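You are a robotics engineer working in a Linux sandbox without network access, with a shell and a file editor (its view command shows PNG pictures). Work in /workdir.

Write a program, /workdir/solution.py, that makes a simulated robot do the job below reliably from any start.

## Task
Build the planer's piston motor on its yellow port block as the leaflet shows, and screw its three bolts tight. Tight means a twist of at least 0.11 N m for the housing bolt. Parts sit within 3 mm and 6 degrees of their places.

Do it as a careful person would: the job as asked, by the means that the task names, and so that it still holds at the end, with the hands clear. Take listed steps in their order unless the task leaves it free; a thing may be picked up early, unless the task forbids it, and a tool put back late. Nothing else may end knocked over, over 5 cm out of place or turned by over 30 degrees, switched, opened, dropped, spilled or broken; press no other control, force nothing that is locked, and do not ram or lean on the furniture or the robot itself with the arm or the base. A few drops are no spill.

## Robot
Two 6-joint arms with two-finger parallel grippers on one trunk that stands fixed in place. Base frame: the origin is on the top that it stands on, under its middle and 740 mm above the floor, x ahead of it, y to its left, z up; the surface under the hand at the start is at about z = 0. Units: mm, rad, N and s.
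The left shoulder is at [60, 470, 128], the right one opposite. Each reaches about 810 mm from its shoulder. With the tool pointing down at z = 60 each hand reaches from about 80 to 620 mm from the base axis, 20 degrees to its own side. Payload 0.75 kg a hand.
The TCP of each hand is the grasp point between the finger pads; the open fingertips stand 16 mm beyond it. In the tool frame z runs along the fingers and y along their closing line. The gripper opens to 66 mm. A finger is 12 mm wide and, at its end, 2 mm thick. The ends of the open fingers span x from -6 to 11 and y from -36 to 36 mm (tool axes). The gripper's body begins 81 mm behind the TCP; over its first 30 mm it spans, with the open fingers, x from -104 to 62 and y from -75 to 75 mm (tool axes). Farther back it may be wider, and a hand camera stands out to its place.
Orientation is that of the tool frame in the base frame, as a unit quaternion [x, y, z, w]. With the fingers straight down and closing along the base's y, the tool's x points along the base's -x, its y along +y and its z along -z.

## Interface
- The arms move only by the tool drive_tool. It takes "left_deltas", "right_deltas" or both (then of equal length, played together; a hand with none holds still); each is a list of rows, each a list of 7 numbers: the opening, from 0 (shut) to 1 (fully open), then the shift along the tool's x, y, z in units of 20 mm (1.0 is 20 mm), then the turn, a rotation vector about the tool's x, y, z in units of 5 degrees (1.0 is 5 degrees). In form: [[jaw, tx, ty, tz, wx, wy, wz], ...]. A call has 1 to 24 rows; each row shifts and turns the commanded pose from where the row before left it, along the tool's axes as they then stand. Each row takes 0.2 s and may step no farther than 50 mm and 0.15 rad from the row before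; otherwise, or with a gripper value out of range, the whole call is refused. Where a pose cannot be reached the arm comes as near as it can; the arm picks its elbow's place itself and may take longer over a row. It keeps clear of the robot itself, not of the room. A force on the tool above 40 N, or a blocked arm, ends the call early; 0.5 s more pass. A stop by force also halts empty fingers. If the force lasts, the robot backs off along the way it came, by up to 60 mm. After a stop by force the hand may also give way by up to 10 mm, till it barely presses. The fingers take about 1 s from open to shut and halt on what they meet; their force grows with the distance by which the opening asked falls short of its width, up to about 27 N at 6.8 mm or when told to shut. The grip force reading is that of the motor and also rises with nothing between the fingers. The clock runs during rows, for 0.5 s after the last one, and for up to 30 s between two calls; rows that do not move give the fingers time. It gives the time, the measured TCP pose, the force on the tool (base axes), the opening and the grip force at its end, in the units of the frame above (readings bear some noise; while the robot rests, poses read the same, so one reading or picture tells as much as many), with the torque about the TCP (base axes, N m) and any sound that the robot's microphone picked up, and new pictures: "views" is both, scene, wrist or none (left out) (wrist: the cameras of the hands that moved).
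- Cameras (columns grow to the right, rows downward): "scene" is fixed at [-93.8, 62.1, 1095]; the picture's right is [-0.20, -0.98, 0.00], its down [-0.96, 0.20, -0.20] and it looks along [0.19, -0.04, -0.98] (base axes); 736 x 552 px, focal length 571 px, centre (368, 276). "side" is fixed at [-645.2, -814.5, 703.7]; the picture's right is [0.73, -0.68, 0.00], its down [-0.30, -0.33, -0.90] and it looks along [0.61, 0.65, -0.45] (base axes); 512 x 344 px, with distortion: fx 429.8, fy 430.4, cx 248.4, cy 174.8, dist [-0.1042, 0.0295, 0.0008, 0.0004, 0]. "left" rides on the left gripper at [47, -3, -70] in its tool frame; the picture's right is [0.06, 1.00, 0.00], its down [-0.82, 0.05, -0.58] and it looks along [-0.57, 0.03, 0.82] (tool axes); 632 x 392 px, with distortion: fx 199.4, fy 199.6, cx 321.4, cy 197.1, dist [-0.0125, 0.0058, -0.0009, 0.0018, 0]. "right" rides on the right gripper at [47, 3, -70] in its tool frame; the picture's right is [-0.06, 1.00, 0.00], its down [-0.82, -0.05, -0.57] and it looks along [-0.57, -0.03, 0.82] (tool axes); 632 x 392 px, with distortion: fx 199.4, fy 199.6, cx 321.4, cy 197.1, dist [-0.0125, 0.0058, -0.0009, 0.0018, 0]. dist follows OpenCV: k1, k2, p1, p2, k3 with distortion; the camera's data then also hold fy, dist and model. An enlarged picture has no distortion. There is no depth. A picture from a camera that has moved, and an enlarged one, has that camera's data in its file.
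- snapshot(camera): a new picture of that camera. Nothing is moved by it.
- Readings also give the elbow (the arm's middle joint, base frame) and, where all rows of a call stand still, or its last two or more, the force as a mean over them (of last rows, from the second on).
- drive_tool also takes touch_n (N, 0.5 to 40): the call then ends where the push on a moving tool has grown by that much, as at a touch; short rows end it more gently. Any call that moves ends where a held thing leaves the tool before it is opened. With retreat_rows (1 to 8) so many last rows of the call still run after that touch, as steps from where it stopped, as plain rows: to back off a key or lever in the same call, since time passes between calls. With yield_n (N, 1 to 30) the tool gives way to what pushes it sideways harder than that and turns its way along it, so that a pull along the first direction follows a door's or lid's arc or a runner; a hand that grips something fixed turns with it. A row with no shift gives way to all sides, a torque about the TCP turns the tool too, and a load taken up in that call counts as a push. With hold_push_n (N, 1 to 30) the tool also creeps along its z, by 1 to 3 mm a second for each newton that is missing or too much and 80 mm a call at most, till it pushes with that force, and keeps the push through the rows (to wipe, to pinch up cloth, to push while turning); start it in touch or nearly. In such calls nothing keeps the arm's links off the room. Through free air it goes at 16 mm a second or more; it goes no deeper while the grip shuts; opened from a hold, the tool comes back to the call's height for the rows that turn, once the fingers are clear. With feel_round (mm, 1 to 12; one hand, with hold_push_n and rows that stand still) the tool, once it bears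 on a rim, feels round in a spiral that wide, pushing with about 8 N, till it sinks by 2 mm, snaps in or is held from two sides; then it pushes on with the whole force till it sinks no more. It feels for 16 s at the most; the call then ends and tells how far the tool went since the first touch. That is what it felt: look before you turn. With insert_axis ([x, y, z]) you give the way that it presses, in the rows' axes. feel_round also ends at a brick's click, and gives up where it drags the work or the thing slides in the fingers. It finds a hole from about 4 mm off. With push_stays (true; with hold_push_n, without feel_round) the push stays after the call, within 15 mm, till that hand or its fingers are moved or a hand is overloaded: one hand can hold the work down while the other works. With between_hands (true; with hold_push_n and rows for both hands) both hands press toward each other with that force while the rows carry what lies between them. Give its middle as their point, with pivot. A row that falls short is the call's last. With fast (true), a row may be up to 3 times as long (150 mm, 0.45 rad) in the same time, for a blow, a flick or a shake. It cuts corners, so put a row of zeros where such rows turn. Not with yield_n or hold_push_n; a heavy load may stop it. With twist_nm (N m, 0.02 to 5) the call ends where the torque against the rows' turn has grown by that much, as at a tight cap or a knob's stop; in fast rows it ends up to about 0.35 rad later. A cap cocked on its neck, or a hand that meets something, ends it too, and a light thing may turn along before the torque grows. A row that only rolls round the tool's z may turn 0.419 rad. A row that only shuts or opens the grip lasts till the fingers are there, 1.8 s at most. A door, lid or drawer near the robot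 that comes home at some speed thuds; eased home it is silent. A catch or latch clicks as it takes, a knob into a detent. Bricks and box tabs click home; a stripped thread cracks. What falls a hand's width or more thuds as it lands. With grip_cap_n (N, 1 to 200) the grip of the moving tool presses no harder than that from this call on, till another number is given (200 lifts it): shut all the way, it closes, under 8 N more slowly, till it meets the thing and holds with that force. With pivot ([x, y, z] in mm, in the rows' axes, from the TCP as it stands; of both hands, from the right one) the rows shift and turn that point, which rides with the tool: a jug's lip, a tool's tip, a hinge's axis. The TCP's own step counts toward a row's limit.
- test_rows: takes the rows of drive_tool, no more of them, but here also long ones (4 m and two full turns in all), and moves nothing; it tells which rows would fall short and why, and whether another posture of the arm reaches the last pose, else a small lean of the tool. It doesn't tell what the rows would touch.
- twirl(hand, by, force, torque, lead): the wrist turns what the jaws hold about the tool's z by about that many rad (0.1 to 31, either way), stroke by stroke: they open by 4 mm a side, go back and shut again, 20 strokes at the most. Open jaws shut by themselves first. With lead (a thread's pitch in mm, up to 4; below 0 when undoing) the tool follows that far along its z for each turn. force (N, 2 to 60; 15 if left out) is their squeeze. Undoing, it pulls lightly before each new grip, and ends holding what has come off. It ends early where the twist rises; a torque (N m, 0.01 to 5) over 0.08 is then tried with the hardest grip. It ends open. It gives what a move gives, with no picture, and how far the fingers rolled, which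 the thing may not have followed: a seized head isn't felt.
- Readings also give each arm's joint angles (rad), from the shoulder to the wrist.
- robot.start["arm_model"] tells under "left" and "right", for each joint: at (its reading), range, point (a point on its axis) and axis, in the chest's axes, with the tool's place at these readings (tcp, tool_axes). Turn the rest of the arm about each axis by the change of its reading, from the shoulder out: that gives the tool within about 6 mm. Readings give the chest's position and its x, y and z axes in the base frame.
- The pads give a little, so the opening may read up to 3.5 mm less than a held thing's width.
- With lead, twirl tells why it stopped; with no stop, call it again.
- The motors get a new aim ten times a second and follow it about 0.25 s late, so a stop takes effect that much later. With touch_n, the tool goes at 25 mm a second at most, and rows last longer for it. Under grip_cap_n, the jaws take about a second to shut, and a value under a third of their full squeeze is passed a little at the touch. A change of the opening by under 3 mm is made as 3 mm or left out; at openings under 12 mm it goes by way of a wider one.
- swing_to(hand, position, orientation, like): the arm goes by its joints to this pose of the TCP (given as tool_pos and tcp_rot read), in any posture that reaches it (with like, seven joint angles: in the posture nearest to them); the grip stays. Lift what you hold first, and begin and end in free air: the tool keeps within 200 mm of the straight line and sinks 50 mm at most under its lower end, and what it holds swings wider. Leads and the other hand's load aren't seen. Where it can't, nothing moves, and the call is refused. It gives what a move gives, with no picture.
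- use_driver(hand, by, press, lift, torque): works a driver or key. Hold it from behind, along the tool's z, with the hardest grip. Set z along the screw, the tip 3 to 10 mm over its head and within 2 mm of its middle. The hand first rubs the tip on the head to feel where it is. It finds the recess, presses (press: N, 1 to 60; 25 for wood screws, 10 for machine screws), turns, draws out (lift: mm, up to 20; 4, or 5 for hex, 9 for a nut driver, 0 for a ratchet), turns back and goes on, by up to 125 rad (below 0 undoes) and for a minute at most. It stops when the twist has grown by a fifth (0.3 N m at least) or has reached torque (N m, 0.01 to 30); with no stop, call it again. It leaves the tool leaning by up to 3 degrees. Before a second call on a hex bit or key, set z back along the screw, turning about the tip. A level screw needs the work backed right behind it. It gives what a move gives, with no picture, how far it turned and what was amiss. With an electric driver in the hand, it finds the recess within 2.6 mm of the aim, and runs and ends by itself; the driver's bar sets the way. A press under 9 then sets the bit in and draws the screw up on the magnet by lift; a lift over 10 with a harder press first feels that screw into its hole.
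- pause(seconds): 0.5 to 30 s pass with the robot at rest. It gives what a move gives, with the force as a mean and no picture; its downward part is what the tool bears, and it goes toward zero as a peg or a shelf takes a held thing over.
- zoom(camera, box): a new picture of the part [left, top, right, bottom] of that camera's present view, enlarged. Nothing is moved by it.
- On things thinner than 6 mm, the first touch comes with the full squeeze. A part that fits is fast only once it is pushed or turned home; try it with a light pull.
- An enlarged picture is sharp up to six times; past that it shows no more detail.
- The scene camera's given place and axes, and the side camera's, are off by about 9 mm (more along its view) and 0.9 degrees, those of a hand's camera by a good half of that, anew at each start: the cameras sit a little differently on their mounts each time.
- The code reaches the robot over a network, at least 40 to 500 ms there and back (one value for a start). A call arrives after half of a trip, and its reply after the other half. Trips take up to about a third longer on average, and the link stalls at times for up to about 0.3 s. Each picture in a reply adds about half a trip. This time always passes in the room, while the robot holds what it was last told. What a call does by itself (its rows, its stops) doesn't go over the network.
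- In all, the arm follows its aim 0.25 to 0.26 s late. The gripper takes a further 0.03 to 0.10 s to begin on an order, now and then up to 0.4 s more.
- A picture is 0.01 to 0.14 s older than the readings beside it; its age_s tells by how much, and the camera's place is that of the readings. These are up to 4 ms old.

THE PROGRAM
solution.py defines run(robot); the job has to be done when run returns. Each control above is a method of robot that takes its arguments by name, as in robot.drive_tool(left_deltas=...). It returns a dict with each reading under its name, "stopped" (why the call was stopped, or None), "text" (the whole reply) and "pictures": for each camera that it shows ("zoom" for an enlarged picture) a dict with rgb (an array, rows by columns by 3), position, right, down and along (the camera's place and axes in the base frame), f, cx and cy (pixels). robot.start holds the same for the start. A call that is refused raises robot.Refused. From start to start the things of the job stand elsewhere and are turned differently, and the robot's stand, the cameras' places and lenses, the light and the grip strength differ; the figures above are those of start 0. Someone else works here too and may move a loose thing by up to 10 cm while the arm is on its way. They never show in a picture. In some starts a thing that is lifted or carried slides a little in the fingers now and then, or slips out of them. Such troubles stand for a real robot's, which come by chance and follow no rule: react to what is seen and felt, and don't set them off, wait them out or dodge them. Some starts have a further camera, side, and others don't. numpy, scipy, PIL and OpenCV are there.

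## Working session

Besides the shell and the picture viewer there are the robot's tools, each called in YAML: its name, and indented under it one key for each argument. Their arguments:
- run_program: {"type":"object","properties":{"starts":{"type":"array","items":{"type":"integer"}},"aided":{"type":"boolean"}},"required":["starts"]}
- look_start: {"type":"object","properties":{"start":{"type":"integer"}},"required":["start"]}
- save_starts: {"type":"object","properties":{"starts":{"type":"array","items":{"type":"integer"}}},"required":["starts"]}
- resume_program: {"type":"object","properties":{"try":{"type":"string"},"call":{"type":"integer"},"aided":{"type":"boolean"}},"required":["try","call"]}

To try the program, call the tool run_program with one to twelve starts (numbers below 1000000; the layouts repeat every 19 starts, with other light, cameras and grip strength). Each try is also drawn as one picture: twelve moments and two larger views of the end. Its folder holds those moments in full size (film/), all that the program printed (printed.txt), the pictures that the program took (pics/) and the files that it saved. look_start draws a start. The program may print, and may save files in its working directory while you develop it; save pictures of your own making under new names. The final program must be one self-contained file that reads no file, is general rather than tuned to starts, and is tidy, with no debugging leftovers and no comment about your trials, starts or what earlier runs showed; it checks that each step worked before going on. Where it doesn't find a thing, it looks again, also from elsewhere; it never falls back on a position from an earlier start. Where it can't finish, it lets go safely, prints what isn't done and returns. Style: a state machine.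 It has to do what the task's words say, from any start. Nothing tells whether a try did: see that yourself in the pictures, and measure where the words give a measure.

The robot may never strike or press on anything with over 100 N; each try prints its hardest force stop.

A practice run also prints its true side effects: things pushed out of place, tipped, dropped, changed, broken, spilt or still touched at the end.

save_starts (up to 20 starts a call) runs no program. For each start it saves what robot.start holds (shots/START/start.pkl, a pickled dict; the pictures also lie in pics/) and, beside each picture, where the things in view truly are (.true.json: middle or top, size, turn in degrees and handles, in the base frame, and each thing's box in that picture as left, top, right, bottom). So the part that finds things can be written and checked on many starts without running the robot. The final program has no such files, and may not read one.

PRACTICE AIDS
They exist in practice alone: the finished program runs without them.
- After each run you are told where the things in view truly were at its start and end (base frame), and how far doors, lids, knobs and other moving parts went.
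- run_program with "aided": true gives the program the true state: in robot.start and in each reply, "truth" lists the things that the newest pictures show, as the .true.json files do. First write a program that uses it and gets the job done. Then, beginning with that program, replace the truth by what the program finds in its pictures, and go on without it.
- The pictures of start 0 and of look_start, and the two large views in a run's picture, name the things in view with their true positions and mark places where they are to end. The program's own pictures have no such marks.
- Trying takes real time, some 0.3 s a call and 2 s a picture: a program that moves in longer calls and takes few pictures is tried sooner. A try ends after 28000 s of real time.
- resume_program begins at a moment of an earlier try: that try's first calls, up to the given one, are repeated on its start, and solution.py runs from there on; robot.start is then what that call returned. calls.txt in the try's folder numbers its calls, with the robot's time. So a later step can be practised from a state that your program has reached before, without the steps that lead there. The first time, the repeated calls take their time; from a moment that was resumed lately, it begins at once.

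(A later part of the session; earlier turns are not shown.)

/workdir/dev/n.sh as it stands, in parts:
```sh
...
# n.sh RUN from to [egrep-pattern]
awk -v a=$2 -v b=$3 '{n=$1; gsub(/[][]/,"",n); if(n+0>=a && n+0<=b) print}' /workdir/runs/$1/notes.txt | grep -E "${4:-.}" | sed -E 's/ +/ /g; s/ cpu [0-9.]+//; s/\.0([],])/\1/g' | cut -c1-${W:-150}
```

```bash
cd /workdir; for s in 0 1 2 3; do echo "=== $s"; grep -E "TROUBLE|COMB|CONFIRM|DROPPED|FAILED|SWUNG|STATE shift|HOLD.*cost [0-9]{2,3} " runs/040_start$s/notes.txt | sed -E 's/ +/ /g; s/\.0([],])/\1/g; s/(\.[0-9])[0-9]/\1/g' | cut -c1-125; done
```

```text
=== 0
[438] DROPPED piston row 1 of 19 [ 158.1 -165. 159.7]
[438] TROUBLE fit piston 7 Trouble('rehearsed drop')
[448] CONFIRM piston False [ 158.3 -166.3 28.3] 0 -> [ 158.3 -166.3 28.3] 0
[452] COMB [ 58. -266. 258. -66.] 0 [[144, -180, 24], [145, -184, 25], [128, -198, 29]]
[460] CONFIRM piston True [ 144.1 -179.8 23.9] 91 -> [ 143.9 -180.1 24.0] 89
[483] SWUNG piston tilt 88 slant 88 [ 144.7 -179.2 86.5] w 12.4 pivot [-0.0 -0.0 47.0]
[489] SWUNG piston tilt 29 slant 19 [ 106.5 -173.8 170.4] w 12.4 pivot [ 0.0 -0.0 48.1]
[495] SWUNG piston tilt 34 slant 19 [ 78.1 -167.6 175.9] w 12.4 pivot [-0.1 0.0 46.9]
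[501] SWUNG piston tilt 38 slant 19 [ 68.6 -171.4 173.3] w 12.4 pivot [ 0. 0.0 47.0]
[507] SWUNG piston tilt 39 slant 19 [ 59.5 -170.6 171.6] w 12.4 pivot [ 0.0 -0.0 47.1]
[513] SWUNG piston tilt 38 slant 19 [ 59.9 -164.7 179.2] w 12.4 pivot [ 0.0 -0.0 47.1]
[517] DROPPED piston row 18 of 38 [188.4 -62.5 202. ]
[517] TROUBLE fit piston 7 Trouble('rehearsed drop')
[527] CONFIRM piston False [180.4 -56.8 23.7] 89 -> [180.4 -56.8 23.7] 89
[535] CONFIRM piston False [ 143.8 -179.7 23.7] 89 -> [ 143.8 -179.7 24.8] 89
[539] COMB [ 80. -157. 280. 43.] 0 []
[543] COMB [ 80. -157. 280. 43.] -1.3 []
[551] COMB [137. -80. 293. 80.] 0 []
[558] COMB [ 137. -240. 293. -80.] 0 []
[565] COMB [-20. -80. 137. 80.] 0 [[47, -17, 6]]
[581] CONFIRM piston False [ 46.8 -16.9 6.1] 90 -> [ 46.8 -12.7 6.4] 88
[586] COMB [ -20. -240. 137. -80.] 0 []
[594] COMB [293. -80. 450. 80.] 0 [[458, 77, 6], [426, -54, 27], [430, -59, 24]]
[602] CONFIRM piston False [457.8 76.7 6.0] 90 -> [457.8 76.7 6.4 ] 89
[612] CONFIRM piston False [426.1 -54.2 26.7] 5 -> [426.1 -54.2 26.7] 5
[620] CONFIRM piston False [429.6 -58.5 24.3] 2 -> [429.6 -58.5 24.3] 2
[620] TROUBLE find piston 7 Lost('dev: search cut')
[620] FAILED piston 7
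=== 1
[446] DROPPED piston row lift [ 154.7 -159.8 135.6]
[446] TROUBLE fit piston 7 Trouble('rehearsed drop')
[456] CONFIRM piston True [ 154.1 -161.1 27.9] 1 -> [ 154.6 -161.7 41.6] 1
[473] DROPPED piston row lift [ 166.5 -154.7 115.2]
[473] TROUBLE fit piston 7 Trouble('rehearsed drop')
[483] CONFIRM piston False [ 165.8 -156.7 40.9] 1 -> [ 165.8 -156.7 40.9] 1
[491] CONFIRM piston False [ 154.7 -161.6 40.9] 1 -> [ 154.7 -161.6 40.9] 1
[495] COMB [ 66. -257. 266. -57.] 0 [[201, -139, 6], [200, -139, 9], [201, -114, 7]]
[503] CONFIRM piston True [ 201.3 -138.8 6.4] 89 -> [ 200.3 -138.9 6.6] 89
[504] HOLD piston 47/14/2.8 cost 92 crowd 40 head 209 lean -33 [ 211.6 -132.7 19.0] tests 1
[526] SWUNG piston tilt 64 slant 64 [ 203.7 -139.9 56.7] w 12.2 pivot [-0.8 -0.1 48.3]
[531] SWUNG piston tilt 23 slant 13 [ 101.9 -179.7 161.4] w 12.2 pivot [-0.2 -0.0 47.7]
[564] TROUBLE fetch drive shaft 6 Trouble('stopped in row 7 (right hand): the held thing left the tool; the commanded pose is
[574] CONFIRM drive shaft True [ 247.3 -167.7 57.4] 0 -> [ 247.2 -167.1 57.9 ] 1
[589] DROPPED drive shaft row 3 of 19 [ 243.6 -150.1 240.4]
[589] TROUBLE fit drive shaft 6 Trouble('rehearsed drop')
[604] CONFIRM drive shaft True [ 243.3 -151.2 57.5] 1 -> [ 249.6 -170.9 58.6] 8
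[624] DROPPED drive shaft row lift [ 247.6 -158.7 173.0]
[624] TROUBLE fit drive shaft 6 Trouble('rehearsed drop')
[634] CONFIRM drive shaft False [ 245.0 -157.3 58.2] 2 -> [ 245.0 -157.3 58.2] 2
[642] CONFIRM drive shaft False [ 251.5 -171.7 58.2] 2 -> [ 251.5 -171.7 58.2] 2
[646] COMB [ 145. -257. 345. -57.] 0 [[301, -131, 10], [301, -95, 10], [302, -114, 8]]
[654] CONFIRM drive shaft False [ 301.1 -130.6 10.1] 89 -> [ 301.1 -130.6 9.1] 90
[662] CONFIRM drive shaft False [300.7 -95.1 10.1] 89 -> [300.7 -95.1 9.1] 90
[675] CONFIRM drive shaft False [ 302.4 -113.5 7.7] 92 -> [ 302.5 -116.4 9.1] 90
[680] COMB [ 145. -257. 345. -57.] -1.3 [[327, -252, 9], [327, -253, 9], [316, -245, 9]]
[688] CONFIRM drive shaft False [ 326.6 -252.4 9.1] 90 -> [ 326.6 -252.4 9.1] 90
[696] CONFIRM drive shaft False [ 326.8 -252.6 8.8] 90 -> [ 326.8 -252.6 9.1] 90
[704] CONFIRM drive shaft False [ 315.8 -245.3 8.8] 91 -> [ 315.8 -245.3 9.1] 90
[708] COMB [ 137. -240. 293. -80.] 0 [[300, -115, 10]]
[721] CONFIRM drive shaft False [ 300.2 -115.4 9.7] 90 -> [ 302. -116.4 9.3] 90
[725] COMB [ 293. -240. 450. -80.] 0 [[299, -230, 9], [303, -133, 8], [343, -234, 6]]
[733] CONFIRM drive shaft False [ 298.7 -229.9 8.6] 91 -> [ 298.7 -229.9 9.1] 90
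[741] CONFIRM drive shaft False [ 303.1 -133.4 8.4] 90 -> [ 303.1 -133.4 9.1] 90
[749] CONFIRM drive shaft False [ 342.8 -234.2 6.2] 92 -> [ 342.8 -234.2 9.1] 90
[754] COMB [137. -80. 293. 80.] 0 [[303, -49, 9], [301, -76, 9], [305, -32, 10]]
[762] CONFIRM drive shaft False [302.9 -48.6 9.3] 90 -> [302.9 -48.6 9.1] 90
[770] CONFIRM drive shaft False [301.4 -76.4 9.1] 90 -> [301.4 -76.4 9.1] 90
[778] CONFIRM drive shaft False [304.9 -31.6 9.6] 90 -> [304.9 -31.6 9.1] 90
[782] COMB [ 137. -400. 293. -240.] 0 [[291, -281, 9], [292, -284, 9]]
[795] CONFIRM drive shaft False [ 291.4 -281.2 8.5] 90 -> [ 287.9 -282. 9.4] 90
[803] CONFIRM drive shaft False [ 291.8 -283.8 9.1] 89 -> [ 291.8 -283.8 9.1] 90
[808] COMB [ -20. -240. 137. -80.] 0 [[105, -147, 26], [96, -153, 41], [104, -148, 27]]
[816] CONFIRM drive shaft False [ 105.2 -147.4 25.8] 71 -> [ 105.2 -147.4 25.8] 71
[824] CONFIRM drive shaft False [ 96.3 -152.7 40.8] 115 -> [ 96.3 -152.7 40.8] 115
[832] CONFIRM drive shaft False [ 103.6 -147.8 27.1] 72 -> [ 103.6 -147.8 27.1] 72
[832] TROUBLE find drive shaft 6 Lost('dev: search cut')
[832] FAILED drive shaft 6
=== 2
[142] TROUBLE fit piston retainer 16 Trouble('stopped in row 6 (left hand): the held thing left the tool; the commanded pose 
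[156] CONFIRM piston retainer False [206.6 -0.2 14.9] 0 -> [206.6 -0.2 14.9] 0
[168] CONFIRM piston retainer False [ 72.6 235.1 14.9] 0 -> [ 72.6 235.1 14.9] 0
[176] COMB [ 107. -100. 307. 100.] 0 []
[180] COMB [ 107. -100. 307. 100.] -1.3 []
[188] COMB [137. -80. 293. 80.] 0 []
[192] COMB [-20. -80. 137. 80.] 0 [[11, -17, 24]]
[204] CONFIRM piston retainer False [ 10.5 -17.0 24.4] 19 -> [ 10.5 -17.0 24.4] 19
[208] COMB [ 137. -240. 293. -80.] 0 []
[214] COMB [137. 80. 293. 240.] 0 []
[218] COMB [293. -80. 450. 80.] 0 []
[218] TROUBLE find piston retainer 16 Lost('dev: search cut')
[218] FAILED piston retainer 16
=== 3
[457] DROPPED piston row 5 of 18 [ 177.6 -117.9 188.4]
[457] TROUBLE fit piston 7 Trouble('rehearsed drop')
[467] CONFIRM piston False [ 177.4 -119.1 28.0] 0 -> [ 177.4 -119.1 28.0] 0
[475] CONFIRM piston False [ 151.5 -168.2 28.0] 0 -> [ 151.5 -168.2 28.0] 0
[479] COMB [ 77. -219. 277. -19.] 0 [[121, -176, 25], [121, -178, 25], [93, -172, 26]]
[487] CONFIRM piston True [ 120.6 -176.0 25.0] 90 -> [ 120.8 -175.8 24.9] 90
[509] SWUNG piston tilt 54 slant 54 [ 116.0 -176.9 72.5] w 12.5 pivot [-0.1 -0.1 46.9]
[515] SWUNG piston tilt 40 slant 31 [ 99.9 -179. 172.9 ] w 12.5 pivot [-0.1 0.0 47.9]
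[521] SWUNG piston tilt 46 slant 31 [ 71.6 -167.9 175.9] w 12.5 pivot [ 0.0 0.0 47.0]
[527] SWUNG piston tilt 56 slant 31 [ 36.9 -156.7 190.4] w 12.5 pivot [ 0.0 -0.0 47.0]
[533] SWUNG piston tilt 62 slant 31 [ 16.1 -155.9 204.1] w 12.5 pivot [ 0.0 -0.0 47.2]
[539] SWUNG piston tilt 62 slant 31 [ 19.8 -148.0 204.0] w 12.5 pivot [-0.0 -0.0 47.3]
[544] DROPPED piston row lift [ 127.3 -173.8 129.8]
[544] TROUBLE fit piston 7 Trouble('rehearsed drop')
[554] CONFIRM piston False [ 129.9 -162.7 24.4] 90 -> [ 129.9 -162.7 24.4] 90
[562] CONFIRM piston False [ 120.6 -175.2 24.4] 90 -> [ 120.6 -175.2 24.8] 89
[566] COMB [ 30. -263. 230. -63.] 0 [[134, -215, 24], [134, -215, 25], [114, -231, 25]]
[579] CONFIRM piston True [ 134.2 -214.9 24.4] 91 -> [ 136.3 -214.7 23.5] 88
[580] HOLD piston 47/14/4.5 cost 10 crowd 10 head 80 lean 0 [ 132.6 -235.3 37.9] tests 1
[603] SWUNG piston tilt 89 slant 88 [ 134.9 -213.2 84.8] w 12.5 pivot [-1.2 -0.1 47.6]
[608] SWUNG piston tilt 15 slant 6 [ 104.8 -179.3 163.6] w 12.5 pivot [ 0.1 0.0 48.5]
[612] DROPPED piston row 3 of 22 [ 133.5 -148.8 206.5]
[612] TROUBLE fit piston 7 Trouble('rehearsed drop')
[622] CONFIRM piston False [ 127.4 -147.9 23.4] 89 -> [ 127.4 -147.9 23.4] 89
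[630] CONFIRM piston False [ 135.4 -214.5 23.4] 89 -> [ 135.4 -214.5 24.7] 89
[634] COMB [ 27. -248. 227. -48.] 0 [[106, -215, 43]]
[642] CONFIRM piston False [ 106.1 -215.3 42.7] 1 -> [ 106.1 -215.3 42.7] 1
[646] COMB [ 27. -248. 227. -48.] -1.3 [[48, -57, 7]]
[659] CONFIRM piston True [ 47.9 -56.6 6.5 ] 89 -> [ 49.3 -54.5 6.1] 90
[661] HOLD piston 26/12/1.7 cost 97 crowd 0 head 332 lean -22 [ 54.7 -57.3 20.8] tests 2
[684] TROUBLE fetch piston 7 Trouble('the fingers missed')
[699] CONFIRM piston True [ 49.4 -54.7 6.2] 90 -> [ 49.8 -54.5 6.5] 89
[701] HOLD piston 9/12/2.1 cost 100 crowd 0 head 334 lean -11 [ 67.9 -63.1 21.8] tests 2
[720] TROUBLE fetch piston 7 Trouble('the fingers missed')
[735] CONFIRM piston True [ 49.9 -54.5 6.6 ] 89 -> [ 50.0 -53.7 6.6] 89
[737] HOLD piston 26/12/1.3 cost 102 crowd 0 head 335 lean -33 [ 58.1 -57.4 19.9] tests 2
[756] TROUBLE fetch piston 7 Trouble('the fingers missed')
[770] CONFIRM piston True [ 49.9 -53.6 6.5] 89 -> [ 49.7 -54.0 6.5 ] 89
[772] HOLD piston 9/12/1.7 cost 105 crowd 0 head 335 lean -22 [ 70.5 -63.9 20.9] tests 2
[794] TROUBLE fetch piston 7 Trouble('the fingers missed')
[809] CONFIRM piston True [ 49.8 -54.2 6.5] 90 -> [ 50.2 -53.6 6.5 ] 89
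[811] HOLD piston 9/12/1.3 cost 109 crowd 0 head 336 lean -33 [ 73.9 -64.1 19.5] tests 2
[834] TROUBLE fetch piston 7 Trouble('the fingers missed')
[848] CONFIRM piston True [ 50.2 -53.5 6.4] 89 -> [ 50.3 -53.5 6.5] 89
[850] HOLD piston 9/12/1.3 cost 114 crowd 0 head 157 lean 33 [ 71.8 -62.7 21.1] tests 2
[868] TROUBLE fetch piston 7 Trouble('the fingers missed')
[868] FAILED piston 7
```

```bash
cd /workdir; ls; wc -l src/*; cat build.sh; ls tries 2>/dev/null | tail -20
```

```text
__pycache__
build.sh
dev
pics
runs
shots
solution.py
src
start0
  128 src/00_head.py
  147 src/10_shapes.py
   70 src/15_parts.py
  255 src/20_vision.py
   33 src/25_fingers.py
  101 src/30_estimate.py
  303 src/40_arm.py
  209 src/50_sight.py
  312 src/60_hands.py
  154 src/70_fitting.py
  276 src/80_job.py
 1988 total
#!/bin/bash
# usage: build.sh final | build.sh [experiment.py ...]
cd /workdir
if [ "$1" = final ]; then cat src/*.py > solution.py; else cat src/*.py dev/harness.py "$@" > solution.py; fi
python3 -m py_compile solution.py && wc -l solution.py
```

```bash
cd /workdir; cat src/80_job.py
```

```text
# ------------------------------------------------------------------------------------------ job

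PATIENCE = 10


class Job(Fitter):
    """The state machine. Each state does one piece of the work, checks it, and gives the next state."""

    def __init__(self, robot):
        super().__init__(robot)
        self.rotor = Thing(ROTOR)
        self.pistons = [Thing(PISTON, self.tray) for _ in TRAY_HOLES]
        self.shaft, self.bolts = Thing(SHAFT, self.stand), [Thing(BOLT, self.stand) for _ in BOLT_HOLES]
        self.plates = [Thing(shape) for shape in (VALVE, RETAINER, THRUST)]
        self.loose = [Thing(shape) for shape in (HOUSING, BARREL, GUIDE)]
        self.steps = self.leaflet()
        self.untightened = self.steps[-len(self.bolts):]
        self.rail, self.clearings = Thing(RAIL), []

    def leaflet(self):
        """The steps in the leaflet's order."""
        block, shaft = self.block, self.shaft
        (valve, retainer, thrust), (housing, barrel, guide) = self.plates, self.loose
        return [
            Step(valve, [Level(block, 59)], Level(block, 48), [block], 0),
            Step(barrel, [Level(block, 59)], Level(block, 53), [block]),
            Step(guide, [Level(barrel, 48)], Level(barrel, 40), [block, barrel], 0),
            Step(retainer, [Level(guide, 14)], Level(barrel, 48), [block, barrel, guide], -7),
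            *[Step(piston, [Level(retainer, 4, bore), Level(barrel, 40, bore)], Level(barrel, 7, bore),
                   [block, barrel, retainer], 50) for piston, bore in zip(self.pistons, BORES)],
            Step(shaft, [Level(barrel, 48), Level(barrel, 17.6, tries=TURNS), Level(block, 59)], Level(barrel, 1.3),
                 [block, barrel, self.rotor]),
            Step(thrust, [Level(shaft, 107), Level(shaft, 61.5)], Level(barrel, 56), [block, barrel, shaft], -3),
            Step(housing, [Level(block, 114), Level(block, 89.5), Level(block, 48)], Level(block, 44), [block]),
            *[Step(bolt, [Level(housing, 80, lug)], Level(housing, -2, lug), [block, housing], 83, 3.5)
              for bolt, lug in zip(self.bolts, LUGS)]]

    @property
    def step(self):
        return (self.steps + self.untightened)[0]

    def floors(self, thing):
        """The heights of what a thing may rest on."""
        return [0, RAIL_TOP] if thing in self.plates else [0, TRAY.height] if thing.shape in RODS else [0]

    def run(self, state):
        while state:
            try:
                state = state()
            except (Trouble, self.robot.Refused, np.linalg.LinAlgError) as trouble:
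                print("Trouble:", trouble)
                state = self.after_trouble(state, trouble)

    def after_trouble(self, state, trouble):
        if state in (self.give_up, self.finish):
            return self.report
        self.step.troubles += 1
        if self.step.troubles > PATIENCE or isinstance(trouble, Lost):
            return self.give_up
        self.estimate.loosen(self.arm, np.eye(6) * 0.01 ** 2)
        return state if state in (self.survey, self.measure) else self.recover

    def survey(self):
        """Clears the scene camera's view, and finds the fixtures and the loose parts in it."""
        for arm in self.arms:
            self.park(arm)
        whole = [self.tile(self.scene, BENCH, 25)]
        tiles = [self.tile(self.scene, area, 40) for area in split(BENCH, 300)]
        for thing in self.fixtures + self.loose[:2] + self.plates + self.loose[2:]:
            large, floor = thing.shape not in GRIPS, RAIL_TOP if thing in self.plates else 0
            self.forget(thing)
            fit, T = self.find_in_scene(whole if large else tiles, thing.shape, floor)
            if fit.support > (0.3 if large else 0.42):
                self.expect(thing, T, 40, turn=0.1)
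                self.estimate.update(self.scene, thing, fit)
        return self.measure

    def measure(self):
        """Tunes both hands' cameras on the block, places the racks, and finds what is still missing."""
        self.hunt(self.block)
        for arm in self.arms[::-1]:
            self.tune(self.call_arm(arm.chain.points[0]))
            if arm is self.arms[1]:
                self.read_racks()
        for thing in self.loose + self.plates:
            self.hunt(thing)
        places = np.array([plate.middle[:2] for plate in self.plates])
        dx, dy = np.linalg.svd(places - places.mean(axis=0))[2][0]
        self.expect(self.rail, upright(*places.mean(axis=0), 0, np.arctan2(dy, dx)), 3)
        self.clearings = [raised(self.tray.pose, TRAY.height), self.loose[1].pose]
        self.step.troubles = 0
        return self.fetch

    def hunt(self, thing):
        """Finds a thing with the hands, if the scene camera has not shown it."""
        if thing not in self.things:
            self.seek(thing, self.floors(thing))
            floor = min(self.floors(thing), key=lambda z: abs(z - thing.pose[2, 3]))
            self.expect(thing, upright(*thing.pose[:2, 3], floor, yaw_of(thing.pose)), 10, turn=0.1)

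    def tune(self, arm):
        """Finds where a hand's camera sits and how its arm is bent."""
        arm.jaw = 1.0
        for height, turn in ((200, 0), (170, 1.2), (170, -1.2), (150, 0)):
            self.hover(arm, self.block.middle, height, turn)
            if self.calibrate(arm):
                break
        else:
            raise Trouble("the fingers are not seen")
        self.spot(arm, self.block, 50)
        for turn in (0.6, -0.6):
            self.hover(arm, self.block.middle, 145, turn)
            self.spot(arm, self.block, 10)

    def read_racks(self):
        """Places the tray and the stand, and sees from the side at which end of the stand the shaft is."""
        for rack in (self.tray, self.stand):
            self.hunt(rack)
            arm = self.call_arm(rack.middle)
            for turn in (1, 0):
                self.hover(arm, rack.middle, 190, turn)
                self.spot(arm, rack, 25)
        stand = self.stand
        self.hover(arm, stand.middle, 180, wrap(yaw_of(stand.pose), np.pi) - arm.bearing(stand.middle), 100)
        self.spot(arm, stand, 25)
        view = self.picture(arm, np.r_[stand.corners(), stand.corners() + UP * 80])

        def likeness(T):
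            stand.place = T
            for part, hole in zip([self.shaft] + self.bolts + self.pistons, [SHAFT_HOLE] + BOLT_HOLES + TRAY_HOLES):
                self.expect(part, part.rack.pose @ upright(*hole, 4), 0.9, 0.5, 0.02, 0.5 * (part in self.bolts) + 0.01)
            return sum(self.match(arm, view, part).merit for part in (self.shaft, self.bolts[-1]))
        likeness(max([stand.pose, stand.pose @ upright(yaw=np.pi)], key=likeness))
        for bolt in self.bolts:
            self.observe(arm, view, bolt)

    def fetch(self):
        """Takes the next part: a bolt by its flats, a plate on the rail from beside the rail."""
        step, part = self.step, self.step.part
        headings = np.arange(0, 360, 15) * DEG
        if part.shape is BOLT:
            headings = yaw_of(part.pose) + np.arange(30, 360, 60) * DEG
        elif part in self.plates and abs(part.pose[2, 3] - RAIL_TOP) < 6:
            headings = yaw_of(self.rail.pose) + np.array([0, np.pi])
        arm = self.call_arm(part.middle)
        step.hold = self.grasp(arm, part, headings)
        step.origin, step.pickup = part.pose, arm.tool()
        self.look(arm, [])
        if part.shape in RODS and is_fallen(part.pose) and not step.hold.makeshift:
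            self.dangle(arm)
            return self.hang
        arm.move(raised(arm.tool(), 40), pace=8, free=False)
        return self.shift if step.hold.makeshift else self.fit

    def shift(self):
        """Moves a fallen rod to where it can be taken by its top."""
        self.lay_down(self.arm, self.clearings)
        self.step.troubles += 1
        return self.find if self.step.troubles <= PATIENCE else self.give_up

    def hang(self):
        """Brings a rod that was taken from the side in line with the fingers."""
        for lean in (10, 15, 25, 35, 45):
            if abs(slant_of(self.arm.grip)) > 15 * DEG:
                self.straighten(self.arm, lean * DEG)
        if abs(slant_of(self.arm.grip)) > 60 * DEG:
            raise Trouble("the %s does not swing upright" % self.step.part.shape.name)
        return self.fit

    def fit(self):
        """Sets the held part in its place, or in that of a like part where the hand has more room."""
        step, options = self.step, []
        for other in self.steps:
            if other.part.shape is step.part.shape and all(cost > 50 for cost, _, _ in options):
                options.append((*self.best_turn(other), other))
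        _, turn, other = min(options, key=lambda option: option[0])
        step.gates, step.seat, other.gates, other.seat = other.gates, other.seat, step.gates, step.seat
        self.arm.grip = self.arm.grip @ upright(yaw=turn)
        self.insert(step)
        if step.part is self.shaft:
            self.square_up(step, self.rotor)
        self.let_go(self.arm, upright(*step.seat.position(), yaw_of(step.part.pose)))
        return self.check

    def check(self):
        """Makes sure that the part sits where it belongs."""
        step, part, retainer = self.step, self.step.part, self.plates[1]
        self.spot(self.arm, part, 20, step.marks)
        if not self.is_seated(step):
            raise Trouble("the %s is not seated" % part.shape.name)
        if part is retainer:
            turn = yaw_of(part.pose) - yaw_of(step.place())
            part.place = part.place @ upright(yaw=wrap(turn, RETAINER.period) - turn)
        if part.shape is PISTON and self.steps[1].part is self.shaft:
            self.forget(retainer, *self.pistons)
            self.expect(self.rotor, retainer.pose, 0.5, 0.5)
        self.steps.pop(0).troubles = 0
        return self.fetch if self.steps else self.tighten

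    def tighten(self):
        """Screws the next bolt down until it bears the twist with its head on the housing."""
        step, arm = self.step, self.arm
        bolt, arm.jaw = step.part, 23 / OPENING
        self.travel(arm, self.on_head(bolt, 18))
        if not any(self.stroke(step) for _ in range(12)):
            raise Trouble("a bolt does not get tight")
        self.spot(arm, bolt, 10, step.marks)
        if self.height(step, step.gates[0]) > -86.5:
            raise Trouble("a bolt sticks before its head is down")
        self.untightened.pop(0)
        return self.tighten if self.untightened else self.finish

    def recover(self):
        """Draws the hand back, and goes on from what it still holds."""
        step, arm, part = self.step, self.arm, self.step.part
        if arm.holds():
            engaged = distance_across(part.pose[:3, 3], step.seat.position()) < 30
            arm.move(raised(arm.tool(), max(10, engaged * (20 - self.height(step, step.gates[0])))), pace=8, free=False)
            if step.hold.makeshift:
                return self.shift
            return self.hang if part.shape in RODS and abs(slant_of(arm.grip)) > 25 * DEG else self.fit
        if arm.load:
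            shift = (part.middle - apply(step.origin, part.shape.middle)) * [1, 1, 0]
            arm.load = None
            self.expect(part, pose(shift) @ step.origin, 3)
        if arm.jaw == 0:
            arm.set_jaw(max(arm.width, GRIPS[part.shape][1]) + 10)
        arm.move(raised(arm.tool(), self.headroom(arm, arm.tool()) - arm.tool()[2, 3] + 5), pace=12, free=False)
        if self.steps:
            return self.find
        self.expect(part, part.pose, 1, 2, 0.01, 0.5)
        return self.tighten

    def find(self):
        """Looks for the part again. A fallen one then waits until the like ones are fitted and out of its way."""
        step, part = self.step, self.step.part
        guesses = [part.pose]
        if step.origin is not None and distance_across(step.origin[:3, 3], part.pose[:3, 3]) > 5:
            guesses.append(step.origin)
        self.seek(part, self.floors(part), guesses)
        if distance_across(part.middle, step.seat.position()) < 15:
            self.spot(self.arm, part, 20, step.marks)
            if self.is_seated(step):
                return self.check
        if is_fallen(part.pose):
            self.steps.insert(sum(other.part.shape is part.shape for other in self.steps) - 1, self.steps.pop(0))
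        return self.fetch

    def give_up(self):
        """Sets a held part down where it came from."""
        step, arm = self.step, self.arm
        if arm.holds():
            self.travel(arm, raised(step.pickup, 45))
            arm.move(step.pickup, pace=5, free=False)
            self.let_go(arm, step.origin)
        return self.finish

    def finish(self):
        self.park(self.arm)
        return self.report

    def report(self):
        if self.steps:
            print("Not fitted:", ", ".join(step.part.shape.name for step in self.steps))
        if self.untightened:
            print("Bolts not tight:", len(self.untightened))
        else:
            print("The motor is built and its bolts are tight.")


def run(robot):
    cv2.setNumThreads(1)
    job = Job(robot)
    job.run(job.survey)
```

```bash
cd /workdir; cat src/00_head.py src/10_shapes.py src/15_parts.py
```

```text
"""Builds the piston motor on its port block and tightens the three housing bolts.

Every part is found and followed by fitting a model of its edges to the pictures. The hands are
steered joint by joint, with the joints' friction allowed for, until the held part is seen to stand
over its place. Units: mm, rad and N; poses are 4 x 4 matrices.
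"""
import contextlib
import copy
import dataclasses
import functools

import cv2
import numpy as np
from scipy.spatial.transform import Rotation

DEG = np.pi / 180
UP = np.array([0.0, 0.0, 1.0])
DOWN = np.diag([-1.0, 1.0, -1.0])
OPENING = 66.0
TIP = 18.15


class Trouble(Exception):
    """A step did not go as it should."""


class Lost(Trouble):
    """A thing is nowhere to be seen."""


# ---------------------------------------------------------------------------------------- poses

def pose(position=(0, 0, 0), rotation=None):
    T = np.eye(4)
    T[:3, 3] = position
    if rotation is not None:
        T[:3, :3] = rotation
    return T


def rot(vector):
    return cv2.Rodrigues(np.asarray(vector, float))[0]


def rotvec(R):
    return Rotation.from_matrix(R).as_rotvec()


def upright(x=0.0, y=0.0, z=0.0, yaw=0.0):
    return pose((x, y, z), rot(UP * yaw))


def pointing_down(point, heading, lean=0.0):
    """A tool pose whose camera faces along `heading`. The fingers point down, and by `lean` ahead."""
    return pose(point, rot(UP * heading) @ DOWN @ rot([0, -lean, 0]))


def raised(T, height):
    return pose(UP * height) @ T


def inv(T):
    return pose(-T[:3, :3].T @ T[:3, 3], T[:3, :3].T)


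def apply(T, points):
    return np.asarray(points, float) @ T[:3, :3].T + T[:3, 3]


def moved(T, twist):
    """T shifted by twist[:3] and turned about its own origin by twist[3:], both in outer axes."""
    return pose(T[:3, 3] + twist[:3], rot(twist[3:]) @ T[:3, :3])


def twist_between(A, B):
    """The twist that takes pose A to pose B."""
    return np.r_[B[:3, 3] - A[:3, 3], rotvec(B[:3, :3] @ A[:3, :3].T)]


def spread(T, sigmas):
    """The covariance, in outer axes, of a twist with these spreads along and about T's own axes."""
    axes = np.kron(np.eye(2), T[:3, :3])
    return axes @ np.diag(np.square(sigmas)) @ axes.T


def carried(lever):
    """The matrix that refers a twist to a point `lever` away from its origin."""
    matrix = np.eye(6)
    matrix[:3, 3:] = np.cross(np.eye(3), lever).T
    return matrix


def yaw_of(T):
    return np.arctan2(T[1, 0] - T[0, 1], T[0, 0] + T[1, 1])


def tilt_of(T):
    return np.arccos(np.clip(T[2, 2], -1, 1))


def slant_of(grip):
    """By how much the foot of a held part points ahead of the fingers."""
    return np.arctan2(grip[0, 2], -grip[2, 2])


def azimuth_of(T):
    """The direction in which a tilted pose's z leans."""
    return np.arctan2(T[1, 2], T[0, 2])


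def is_fallen(T):
    return tilt_of(T) > 35 * DEG


def distance_across(a, b):
    """The distance between two points as seen from above."""
    return np.hypot(a[0] - b[0], a[1] - b[1])


def wrap(angle, period=2 * np.pi):
    return (angle + period / 2) % period - period / 2


def ring(radius, count, phase=0.0):
    angles = phase + 2 * np.pi * np.arange(count) / count
    return np.c_[radius * np.cos(angles), radius * np.sin(angles)]


# --------------------------------------------------------------------------------------- shapes

def outline(discs, grow, spacing=1.0):
    """Evenly spaced points and outward normals on the convex hull of discs (x, y, radius)."""
    normals = ring(1.0, 720, 0.001)
    owner = np.argmax(normals @ discs[:, :2].T + discs[:, 2], axis=1)
    rim = discs[owner, :2] + normals * (discs[owner, 2:] + grow)
    rim, normals = np.r_[rim, rim[:1]], np.r_[normals, normals[:1]]
    along = np.r_[0, np.cumsum(np.linalg.norm(np.diff(rim, axis=0), axis=1))]
    count = max(12, int(along[-1] / spacing))
    stations = (np.arange(count) + 0.5) * along[-1] / count
    both = np.array([np.interp(stations, along, column) for column in np.c_[rim, normals].T]).T
    return both[:, :2], both[:, 2:]


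def radii_between(profile, z0, z1):
    """The radii of a profile [(radius, z), ...] at the two ends of a slab, or None outside it."""
    for (ra, za), (rb, zb) in zip(profile, profile[1:]):
        if za <= z0 and z1 <= zb and zb > za:
            return [ra + (rb - ra) * (z - za) / (zb - za) for z in (z0, z1)]
    return None


class Solid:
    """An upright solid with round holes.

    Its cross-section is the convex hull of `discs`, grown by the radius that `profile` gives for
    each height. `holes` is a list of (centres, profile). Profiles run from the bottom up; a third
    entry False in a profile's point marks an edge that is too faint to be looked for.
    """

    def __init__(self, profile, holes=(), discs=((0, 0, 0),), spacing=1.0):
        self.discs = np.array(discs, float)
        self.profile = [point[:2] for point in profile]
        self.rims = [(self.discs, point[0], point[1], 1) for point in profile if point[2:] != (False,)]
        bores = []
        for centres, bore in holes:
            centres = np.array(centres, float).reshape(-1, 2)
            bores.append((centres, [point[:2] for point in bore]))
            self.rims += [(np.array([[x, y, 0]]), point[0], point[1], -1)
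                          for point in bore if point[2:] != (False,) for x, y in centres]
        self.spacing, self.top = spacing, self.profile[-1][1]
        self.faces = ring(1.0, 48)
        self.support = (self.faces @ self.discs[:, :2].T + self.discs[:, 2]).max(axis=1)
        levels = sorted({z for _, z in self.profile} | {z for _, bore in bores for _, z in bore})
        self.slabs = []
        for z0, z1 in zip(levels, levels[1:]):
            outer = radii_between(self.profile, z0, z1)
            inner = [(centres, radii_between(bore, z0, z1)) for centres, bore in bores]
            if outer is not None:
                self.slabs.append((z0, z1, outer, [hole for hole in inner if hole[1] is not None]))

    def edges(self):
        """Points on the solid's rims, with the rims' directions there."""
        points, tangents = [np.zeros((0, 3))], [np.zeros((0, 3))]
        for discs, grow, z, _ in self.rims:
            rim, normals = outline(discs, grow, self.spacing)
            points.append(np.c_[rim, np.full(len(rim), z)])
            tangents.append(np.c_[-normals[:, 1], normals[:, 0], np.zeros(len(rim))])
        return np.vstack(points), np.vstack(tangents)

    def skin(self):
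        """A few points all over the outside."""
        return np.array([(x, y, z) for grow, z in self.profile for x, y in outline(self.discs, grow, 12)[0]])

    def limbs(self, eye):
        """Points on the lines where a round solid's sides turn away from the eye."""
        points, tangents = [np.zeros((0, 3))], [np.zeros((0, 3))]
        centre = self.discs[0, :2]
        offset = eye[:2] - centre
        reach, bearing = np.hypot(*offset), np.arctan2(offset[1], offset[0])
        for (ra, za), (rb, zb) in zip(self.profile, self.profile[1:]):
            if len(self.discs) == 1 and ra == rb and zb - za > 2.5 and reach > 1.2 * ra:
                heights = np.arange(za + 0.5, zb - 0.4, self.spacing)
                for angle in bearing + np.arccos(ra / reach) * np.array([-1, 1]):
                    points.append(np.c_[np.tile(centre + ring(ra, 1, angle)[0], (len(heights), 1)), heights])
                    tangents.append(np.tile(UP, (len(heights), 1)))
        return np.vstack(points), np.vstack(tangents)

    def gaps(self, points):
        """How far points lie outside the solid's widest outline."""
        return (points[:, :2] @ self.faces.T - self.support).max(axis=1) - max(radius for radius, _ in self.profile)

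    def hides(self, points, eye, slack):
        """Which points the solid hides from the eye; it counts as thinner all round by `slack`."""
        hidden = np.zeros(len(points), bool)
        rays = eye - points
        rise = np.where(np.abs(rays[:, 2]) < 1e-6, 1e-6, rays[:, 2])
        for z0, z1, outer, holes in self.slabs:
            t = np.clip((np.array([[z0 + 0.02], [z1 - 0.02]]) - points[:, 2]) / rise, 0, 1)
            index = np.flatnonzero((t[0] != t[1]) & ~hidden)
            ends = points[index] + t[:, index, None] * rays[index]
            share = (ends[..., 2] - z0) / (z1 - z0)
            crossed = self._crosses(ends[..., :2], outer[0] + (outer[1] - outer[0]) * share - slack)
            for centres, (ra, rb) in holes:
                gaps = np.linalg.norm(ends[:, :, None, :2] - centres, axis=3)
                crossed &= ~(gaps < (ra + (rb - ra) * share + slack)[..., None]).all(axis=0).any(axis=1)
            hidden[index[crossed]] = True
        return hidden

    def _crosses(self, ends, radii):
        if len(self.discs) == 1:
            a, step = ends[0] - self.discs[0, :2], ends[1] - ends[0]
            s = np.clip(-(a * step).sum(axis=1) / ((step ** 2).sum(axis=1) + 1e-9), 0, 1)
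            return np.any([np.linalg.norm(a + u[:, None] * step, axis=1) < radii[0] + u * (radii[1] - radii[0])
                           for u in (s, 0 * s, 0 * s + 1)], axis=0)
        a, b = ends @ self.faces.T - self.support - radii[..., None]
        s = a / np.where(a == b, 1e-9, a - b)
        enter = np.where(a > 0, np.where(b > 0, 2, s), 0).max(axis=1)
        leave = np.where((b > 0) & (a <= 0), s, 1).min(axis=1)
        return enter < leave


class Shape:
    """A rigid thing made of solids. It looks the same after a turn by `period` about its z.

    `lines` lists further edges, each as a row of points.
    """

    def __init__(self, name, solids, period=0.0, lines=()):
        self.name, self.solids, self.period = name, solids, period
        edges = [solid.edges() for solid in solids]
        for line in lines:
            steps = np.gradient(line, axis=0)
            edges.append((line, steps / np.linalg.norm(steps, axis=1, keepdims=True)))
        self.points, self.tangents = map(np.vstack, zip(*edges))
        self.skin = np.vstack([solid.skin() for solid in solids])
        self.height = max(solid.top for solid in solids)
        self.middle = UP * self.height / 2
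        self.radius = np.hypot(*self.points[:, :2].T).max()

    def box(self, T, margin):
        """Points that enclose the shape at the pose T."""
        return apply(T, [(x, y, z) for x, y in ring(self.radius + margin, 12) for z in (0, self.height)])

    def bottom(self, T):
        """The height of the shape's lowest point at the pose T."""
        return apply(T, self.skin)[:, 2].min()

    def contours(self, eye):
        parts = [(self.points, self.tangents)] + [solid.limbs(eye) for solid in self.solids]
        return map(np.vstack, zip(*parts))

    def hides(self, points, eye, slack):
        return np.any([solid.hides(points, eye, slack) for solid in self.solids], axis=0)


AXIS = (0, 0)
LUGS = ring(47, 3)
BORES = ring(21.5, 9)
FLANGE = [(x, y, 10) for x, y in LUGS] + [(0, 0, 40)]
WASHERS = [(x, y) for x in (-63, 63) for y in (-73, 73)]
PINS = [(-24, 0), (24, 0)]
BLOCK = Shape("port block", [
    Solid([(0, 0), (0, 10)], discs=[(x, y, 8) for x in (-67, 67) for y in (-77, 77)], spacing=2),
    *[Solid([(6.85, 10, False), (6.85, 11.3)], discs=[(x, y, 0)]) for x, y in WASHERS],
    Solid([(0, 10), (0, 44)], [(LUGS, [(4.1, 20, False), (4.1, 41.8), (6.4, 44)])], FLANGE),
    Solid([(32, 44), (32, 46.8), (30.8, 48)]),
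    Solid([(10, 48), (10, 57.5), (8.5, 59)], [(AXIS, [(5.4, 48, False), (5.4, 57.5), (6.85, 59)])]),
    *[Solid([(2, 48), (2, 51, False), (0.5, 53, False)], discs=[(x, y, 0)], spacing=0.7) for x, y in PINS],
], 2 * np.pi)
VALVE = Shape("valve plate", [Solid([(29.5, 0), (29.5, 4.65, False), (29.15, 5)], [
    (AXIS, [(10.35, 0), (10.35, 3.8), (11.55, 5)]), (PINS, [(2.65, 0), (2.65, 3.8), (3.85, 5)])])], np.pi,
    [np.c_[ring(radius, 136, phase)[:35], np.full(35, 5)] for radius in (19, 23.9) for phase in (45 * DEG, 225 * DEG)])
BARREL = Shape("cylinder barrel", [
    Solid([(30, 0), (30, 39.8, False), (29.8, 40)], [(BORES, [(6.2, 5, False), (6.2, 39.2), (7, 40)])]),
    Solid([(10, 40), (10, 47.1), (9.1, 48)], [(AXIS, [(7.3, 40, False), (7.3, 47), (8.3, 48)])])], 40 * DEG)
GUIDE = Shape("ball guide", [Solid([(14.5, 0), (14.5, 7.6), (14.1, 8), (12.55, 8), (12.3, 11, False), (11.2, 14)],
                                   [(AXIS, [(11.3, 0, False), (10.35, 1), (10.35, 14)])], spacing=0.6)])
RETAINER = Shape("piston retainer", [Solid([(30, 0), (30, 3.65, False), (29.65, 4)], [
    (AXIS, [(13, 0), (13, 4)]), (BORES, [(6.57, 0), (6.57, 4)])])], 40 * DEG)
PISTON = Shape("piston", [Solid([(4.4, 0), (5.95, 1.6), (5.95, 34.6), (5.2, 35.4), (5.2, 36.3, False), (5.9, 39, False),
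                                 (5.9, 45, False), (7, 45), (7, 49)], spacing=0.5)])
ROTOR = Shape("retainer with its pistons", RETAINER.solids + [
    Solid([(7, 4), (7, 8)], discs=[(x, y, 0)], spacing=0.8) for x, y in BORES], 40 * DEG)
SHAFT = Shape("drive shaft", [Solid([(5, 0), (5, 15, False), (5.8, 15, False), (5.8, 22, False), (7.2, 24, False),
                                     (7.2, 46.5, False), (9.5, 46.5), (9.5, 60), (8, 61.5), (8, 105.5), (6.5, 107)],
                                    spacing=0.6)])
THRUST = Shape("thrust plate", [Solid([(29.5, 0), (29.5, 4.65, False), (29.15, 5)],
                                      [(AXIS, [(9.95, 0), (9.95, 3.8), (11.15, 5)])])])
HOUSING = Shape("motor housing", [
    Solid([(36.4, 0), (36.4, 72, False)]),
    *[Solid([(10, 0), (10, 72, False)], discs=[(x, y, 0)]) for x, y in LUGS],
    Solid([(0, 72), (0, 79.8, False), (-0.2, 80)], [(LUGS, [(4.5, 72, False), (4.5, 78.8), (5.8, 80)])], FLANGE),
    Solid([(15.1, 80), (15.1, 98)], [(AXIS, [(8.8, 80, False), (8.8, 98)])])], 120 * DEG)
HEXAGON = np.c_[ring(1, 6, 30 * DEG), np.zeros(6)]
BOLT = Shape("housing bolt", [
    Solid([(2.8, 0, False), (3.9, 2.7), (3.9, 88.5, False), (8.5, 88.5), (8.5, 90.5)], spacing=0.6),
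    Solid([(0, 90.5), (0, 98.7)], discs=7.5 * HEXAGON, spacing=0.5),
    Solid([(0, 98.7, False), (0, 100)], discs=6.55 * HEXAGON, spacing=0.5),
], 60 * DEG, [np.linspace(corner + 91 * UP, corner + 98.3 * UP, 14) for corner in 7.5 * HEXAGON])

TRAY_HOLES = [(x, y) for x in (-46, 0, 46) for y in (-46, 0, 46)]
TRAY = Shape("piston tray", [
    Solid([(0, 0, False), (0, 4)], discs=[(x, y, 5) for x in (-58, 58) for y in (-78, 78)], spacing=2),
    Solid([(0, 4, False), (0, 18.3)], [(TRAY_HOLES, [(7.4, 4, False), (7.4, 18.3)])],
          [(x, y, 4) for x in (-59, 59) for y in (-59, 59)], spacing=1.5)], np.pi)
SHAFT_HOLE = (0, 69)
BOLT_HOLES = [(0, 23), (0, -23), (0, -69)]
STAND = Shape("bolt stand", [
    Solid([(0, 0, False), (0, 4)], discs=[(x, y, 5) for x in (-13, 13) for y in (-100, 100)], spacing=1.5),
    Solid([(0, 4, False), (0, 34)], [(SHAFT_HOLE, [(8.2, 4, False), (8.2, 34)]), (BOLT_HOLES, [(5.1, 4, False), (5.1, 34)])],
          [(x, y, 4) for x in (-14, 14) for y in (-81, 81)], spacing=1.5)], 2 * np.pi)
RAIL_TOP = 13.0
RAIL = Shape("plate rail", [Solid([(0, 0, False), (0, RAIL_TOP)], spacing=3,
                                  discs=[(x, y, 1) for x in (-125, 125) for y in (-16, 16)])], np.pi)
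DISCS = {BARREL: 40, RETAINER: 4, VALVE: 5, THRUST: 5}
RODS = (PISTON, SHAFT, BOLT)
# How a fallen rod stands out from what it lies on. First the contrast that says nothing either way, then
# stretches of the rod: from and to, offsets on it and beside it, and weights for being warmer and lighter.
TINTS = {PISTON: (0.28, [(39, 48, 4, 10, (1, 0)), (4, 33, 2.5, 9, (-0.6, 0))]),
         SHAFT: (0.0, [(3, 21, 3, 7.5, (-0.3, 0)), (63, 104, 5.5, 10.5, (-0.4, 0))]),
         BOLT: (0.42, [(21, 86, 2, 6.5, (0, -0.3)), (92, 99, 6, 10, (0, -0.5))])}
WEIGHTS = {BARREL: 3.5, HOUSING: 3.0, SHAFT: 1.3, VALVE: 0.9, THRUST: 0.9}
# The tilts, in degrees, at which a lost part is looked for. A rod lies flat at the last one.
TILTS = {PISTON: [0, 89], SHAFT: [0, 70, 90], BOLT: [0, 70, 87], VALVE: [0, 20], RETAINER: [0, 20], THRUST: [0, 20],
         GUIDE: [0, 25], BARREL: [0, 15], HOUSING: [0, 10]}
```

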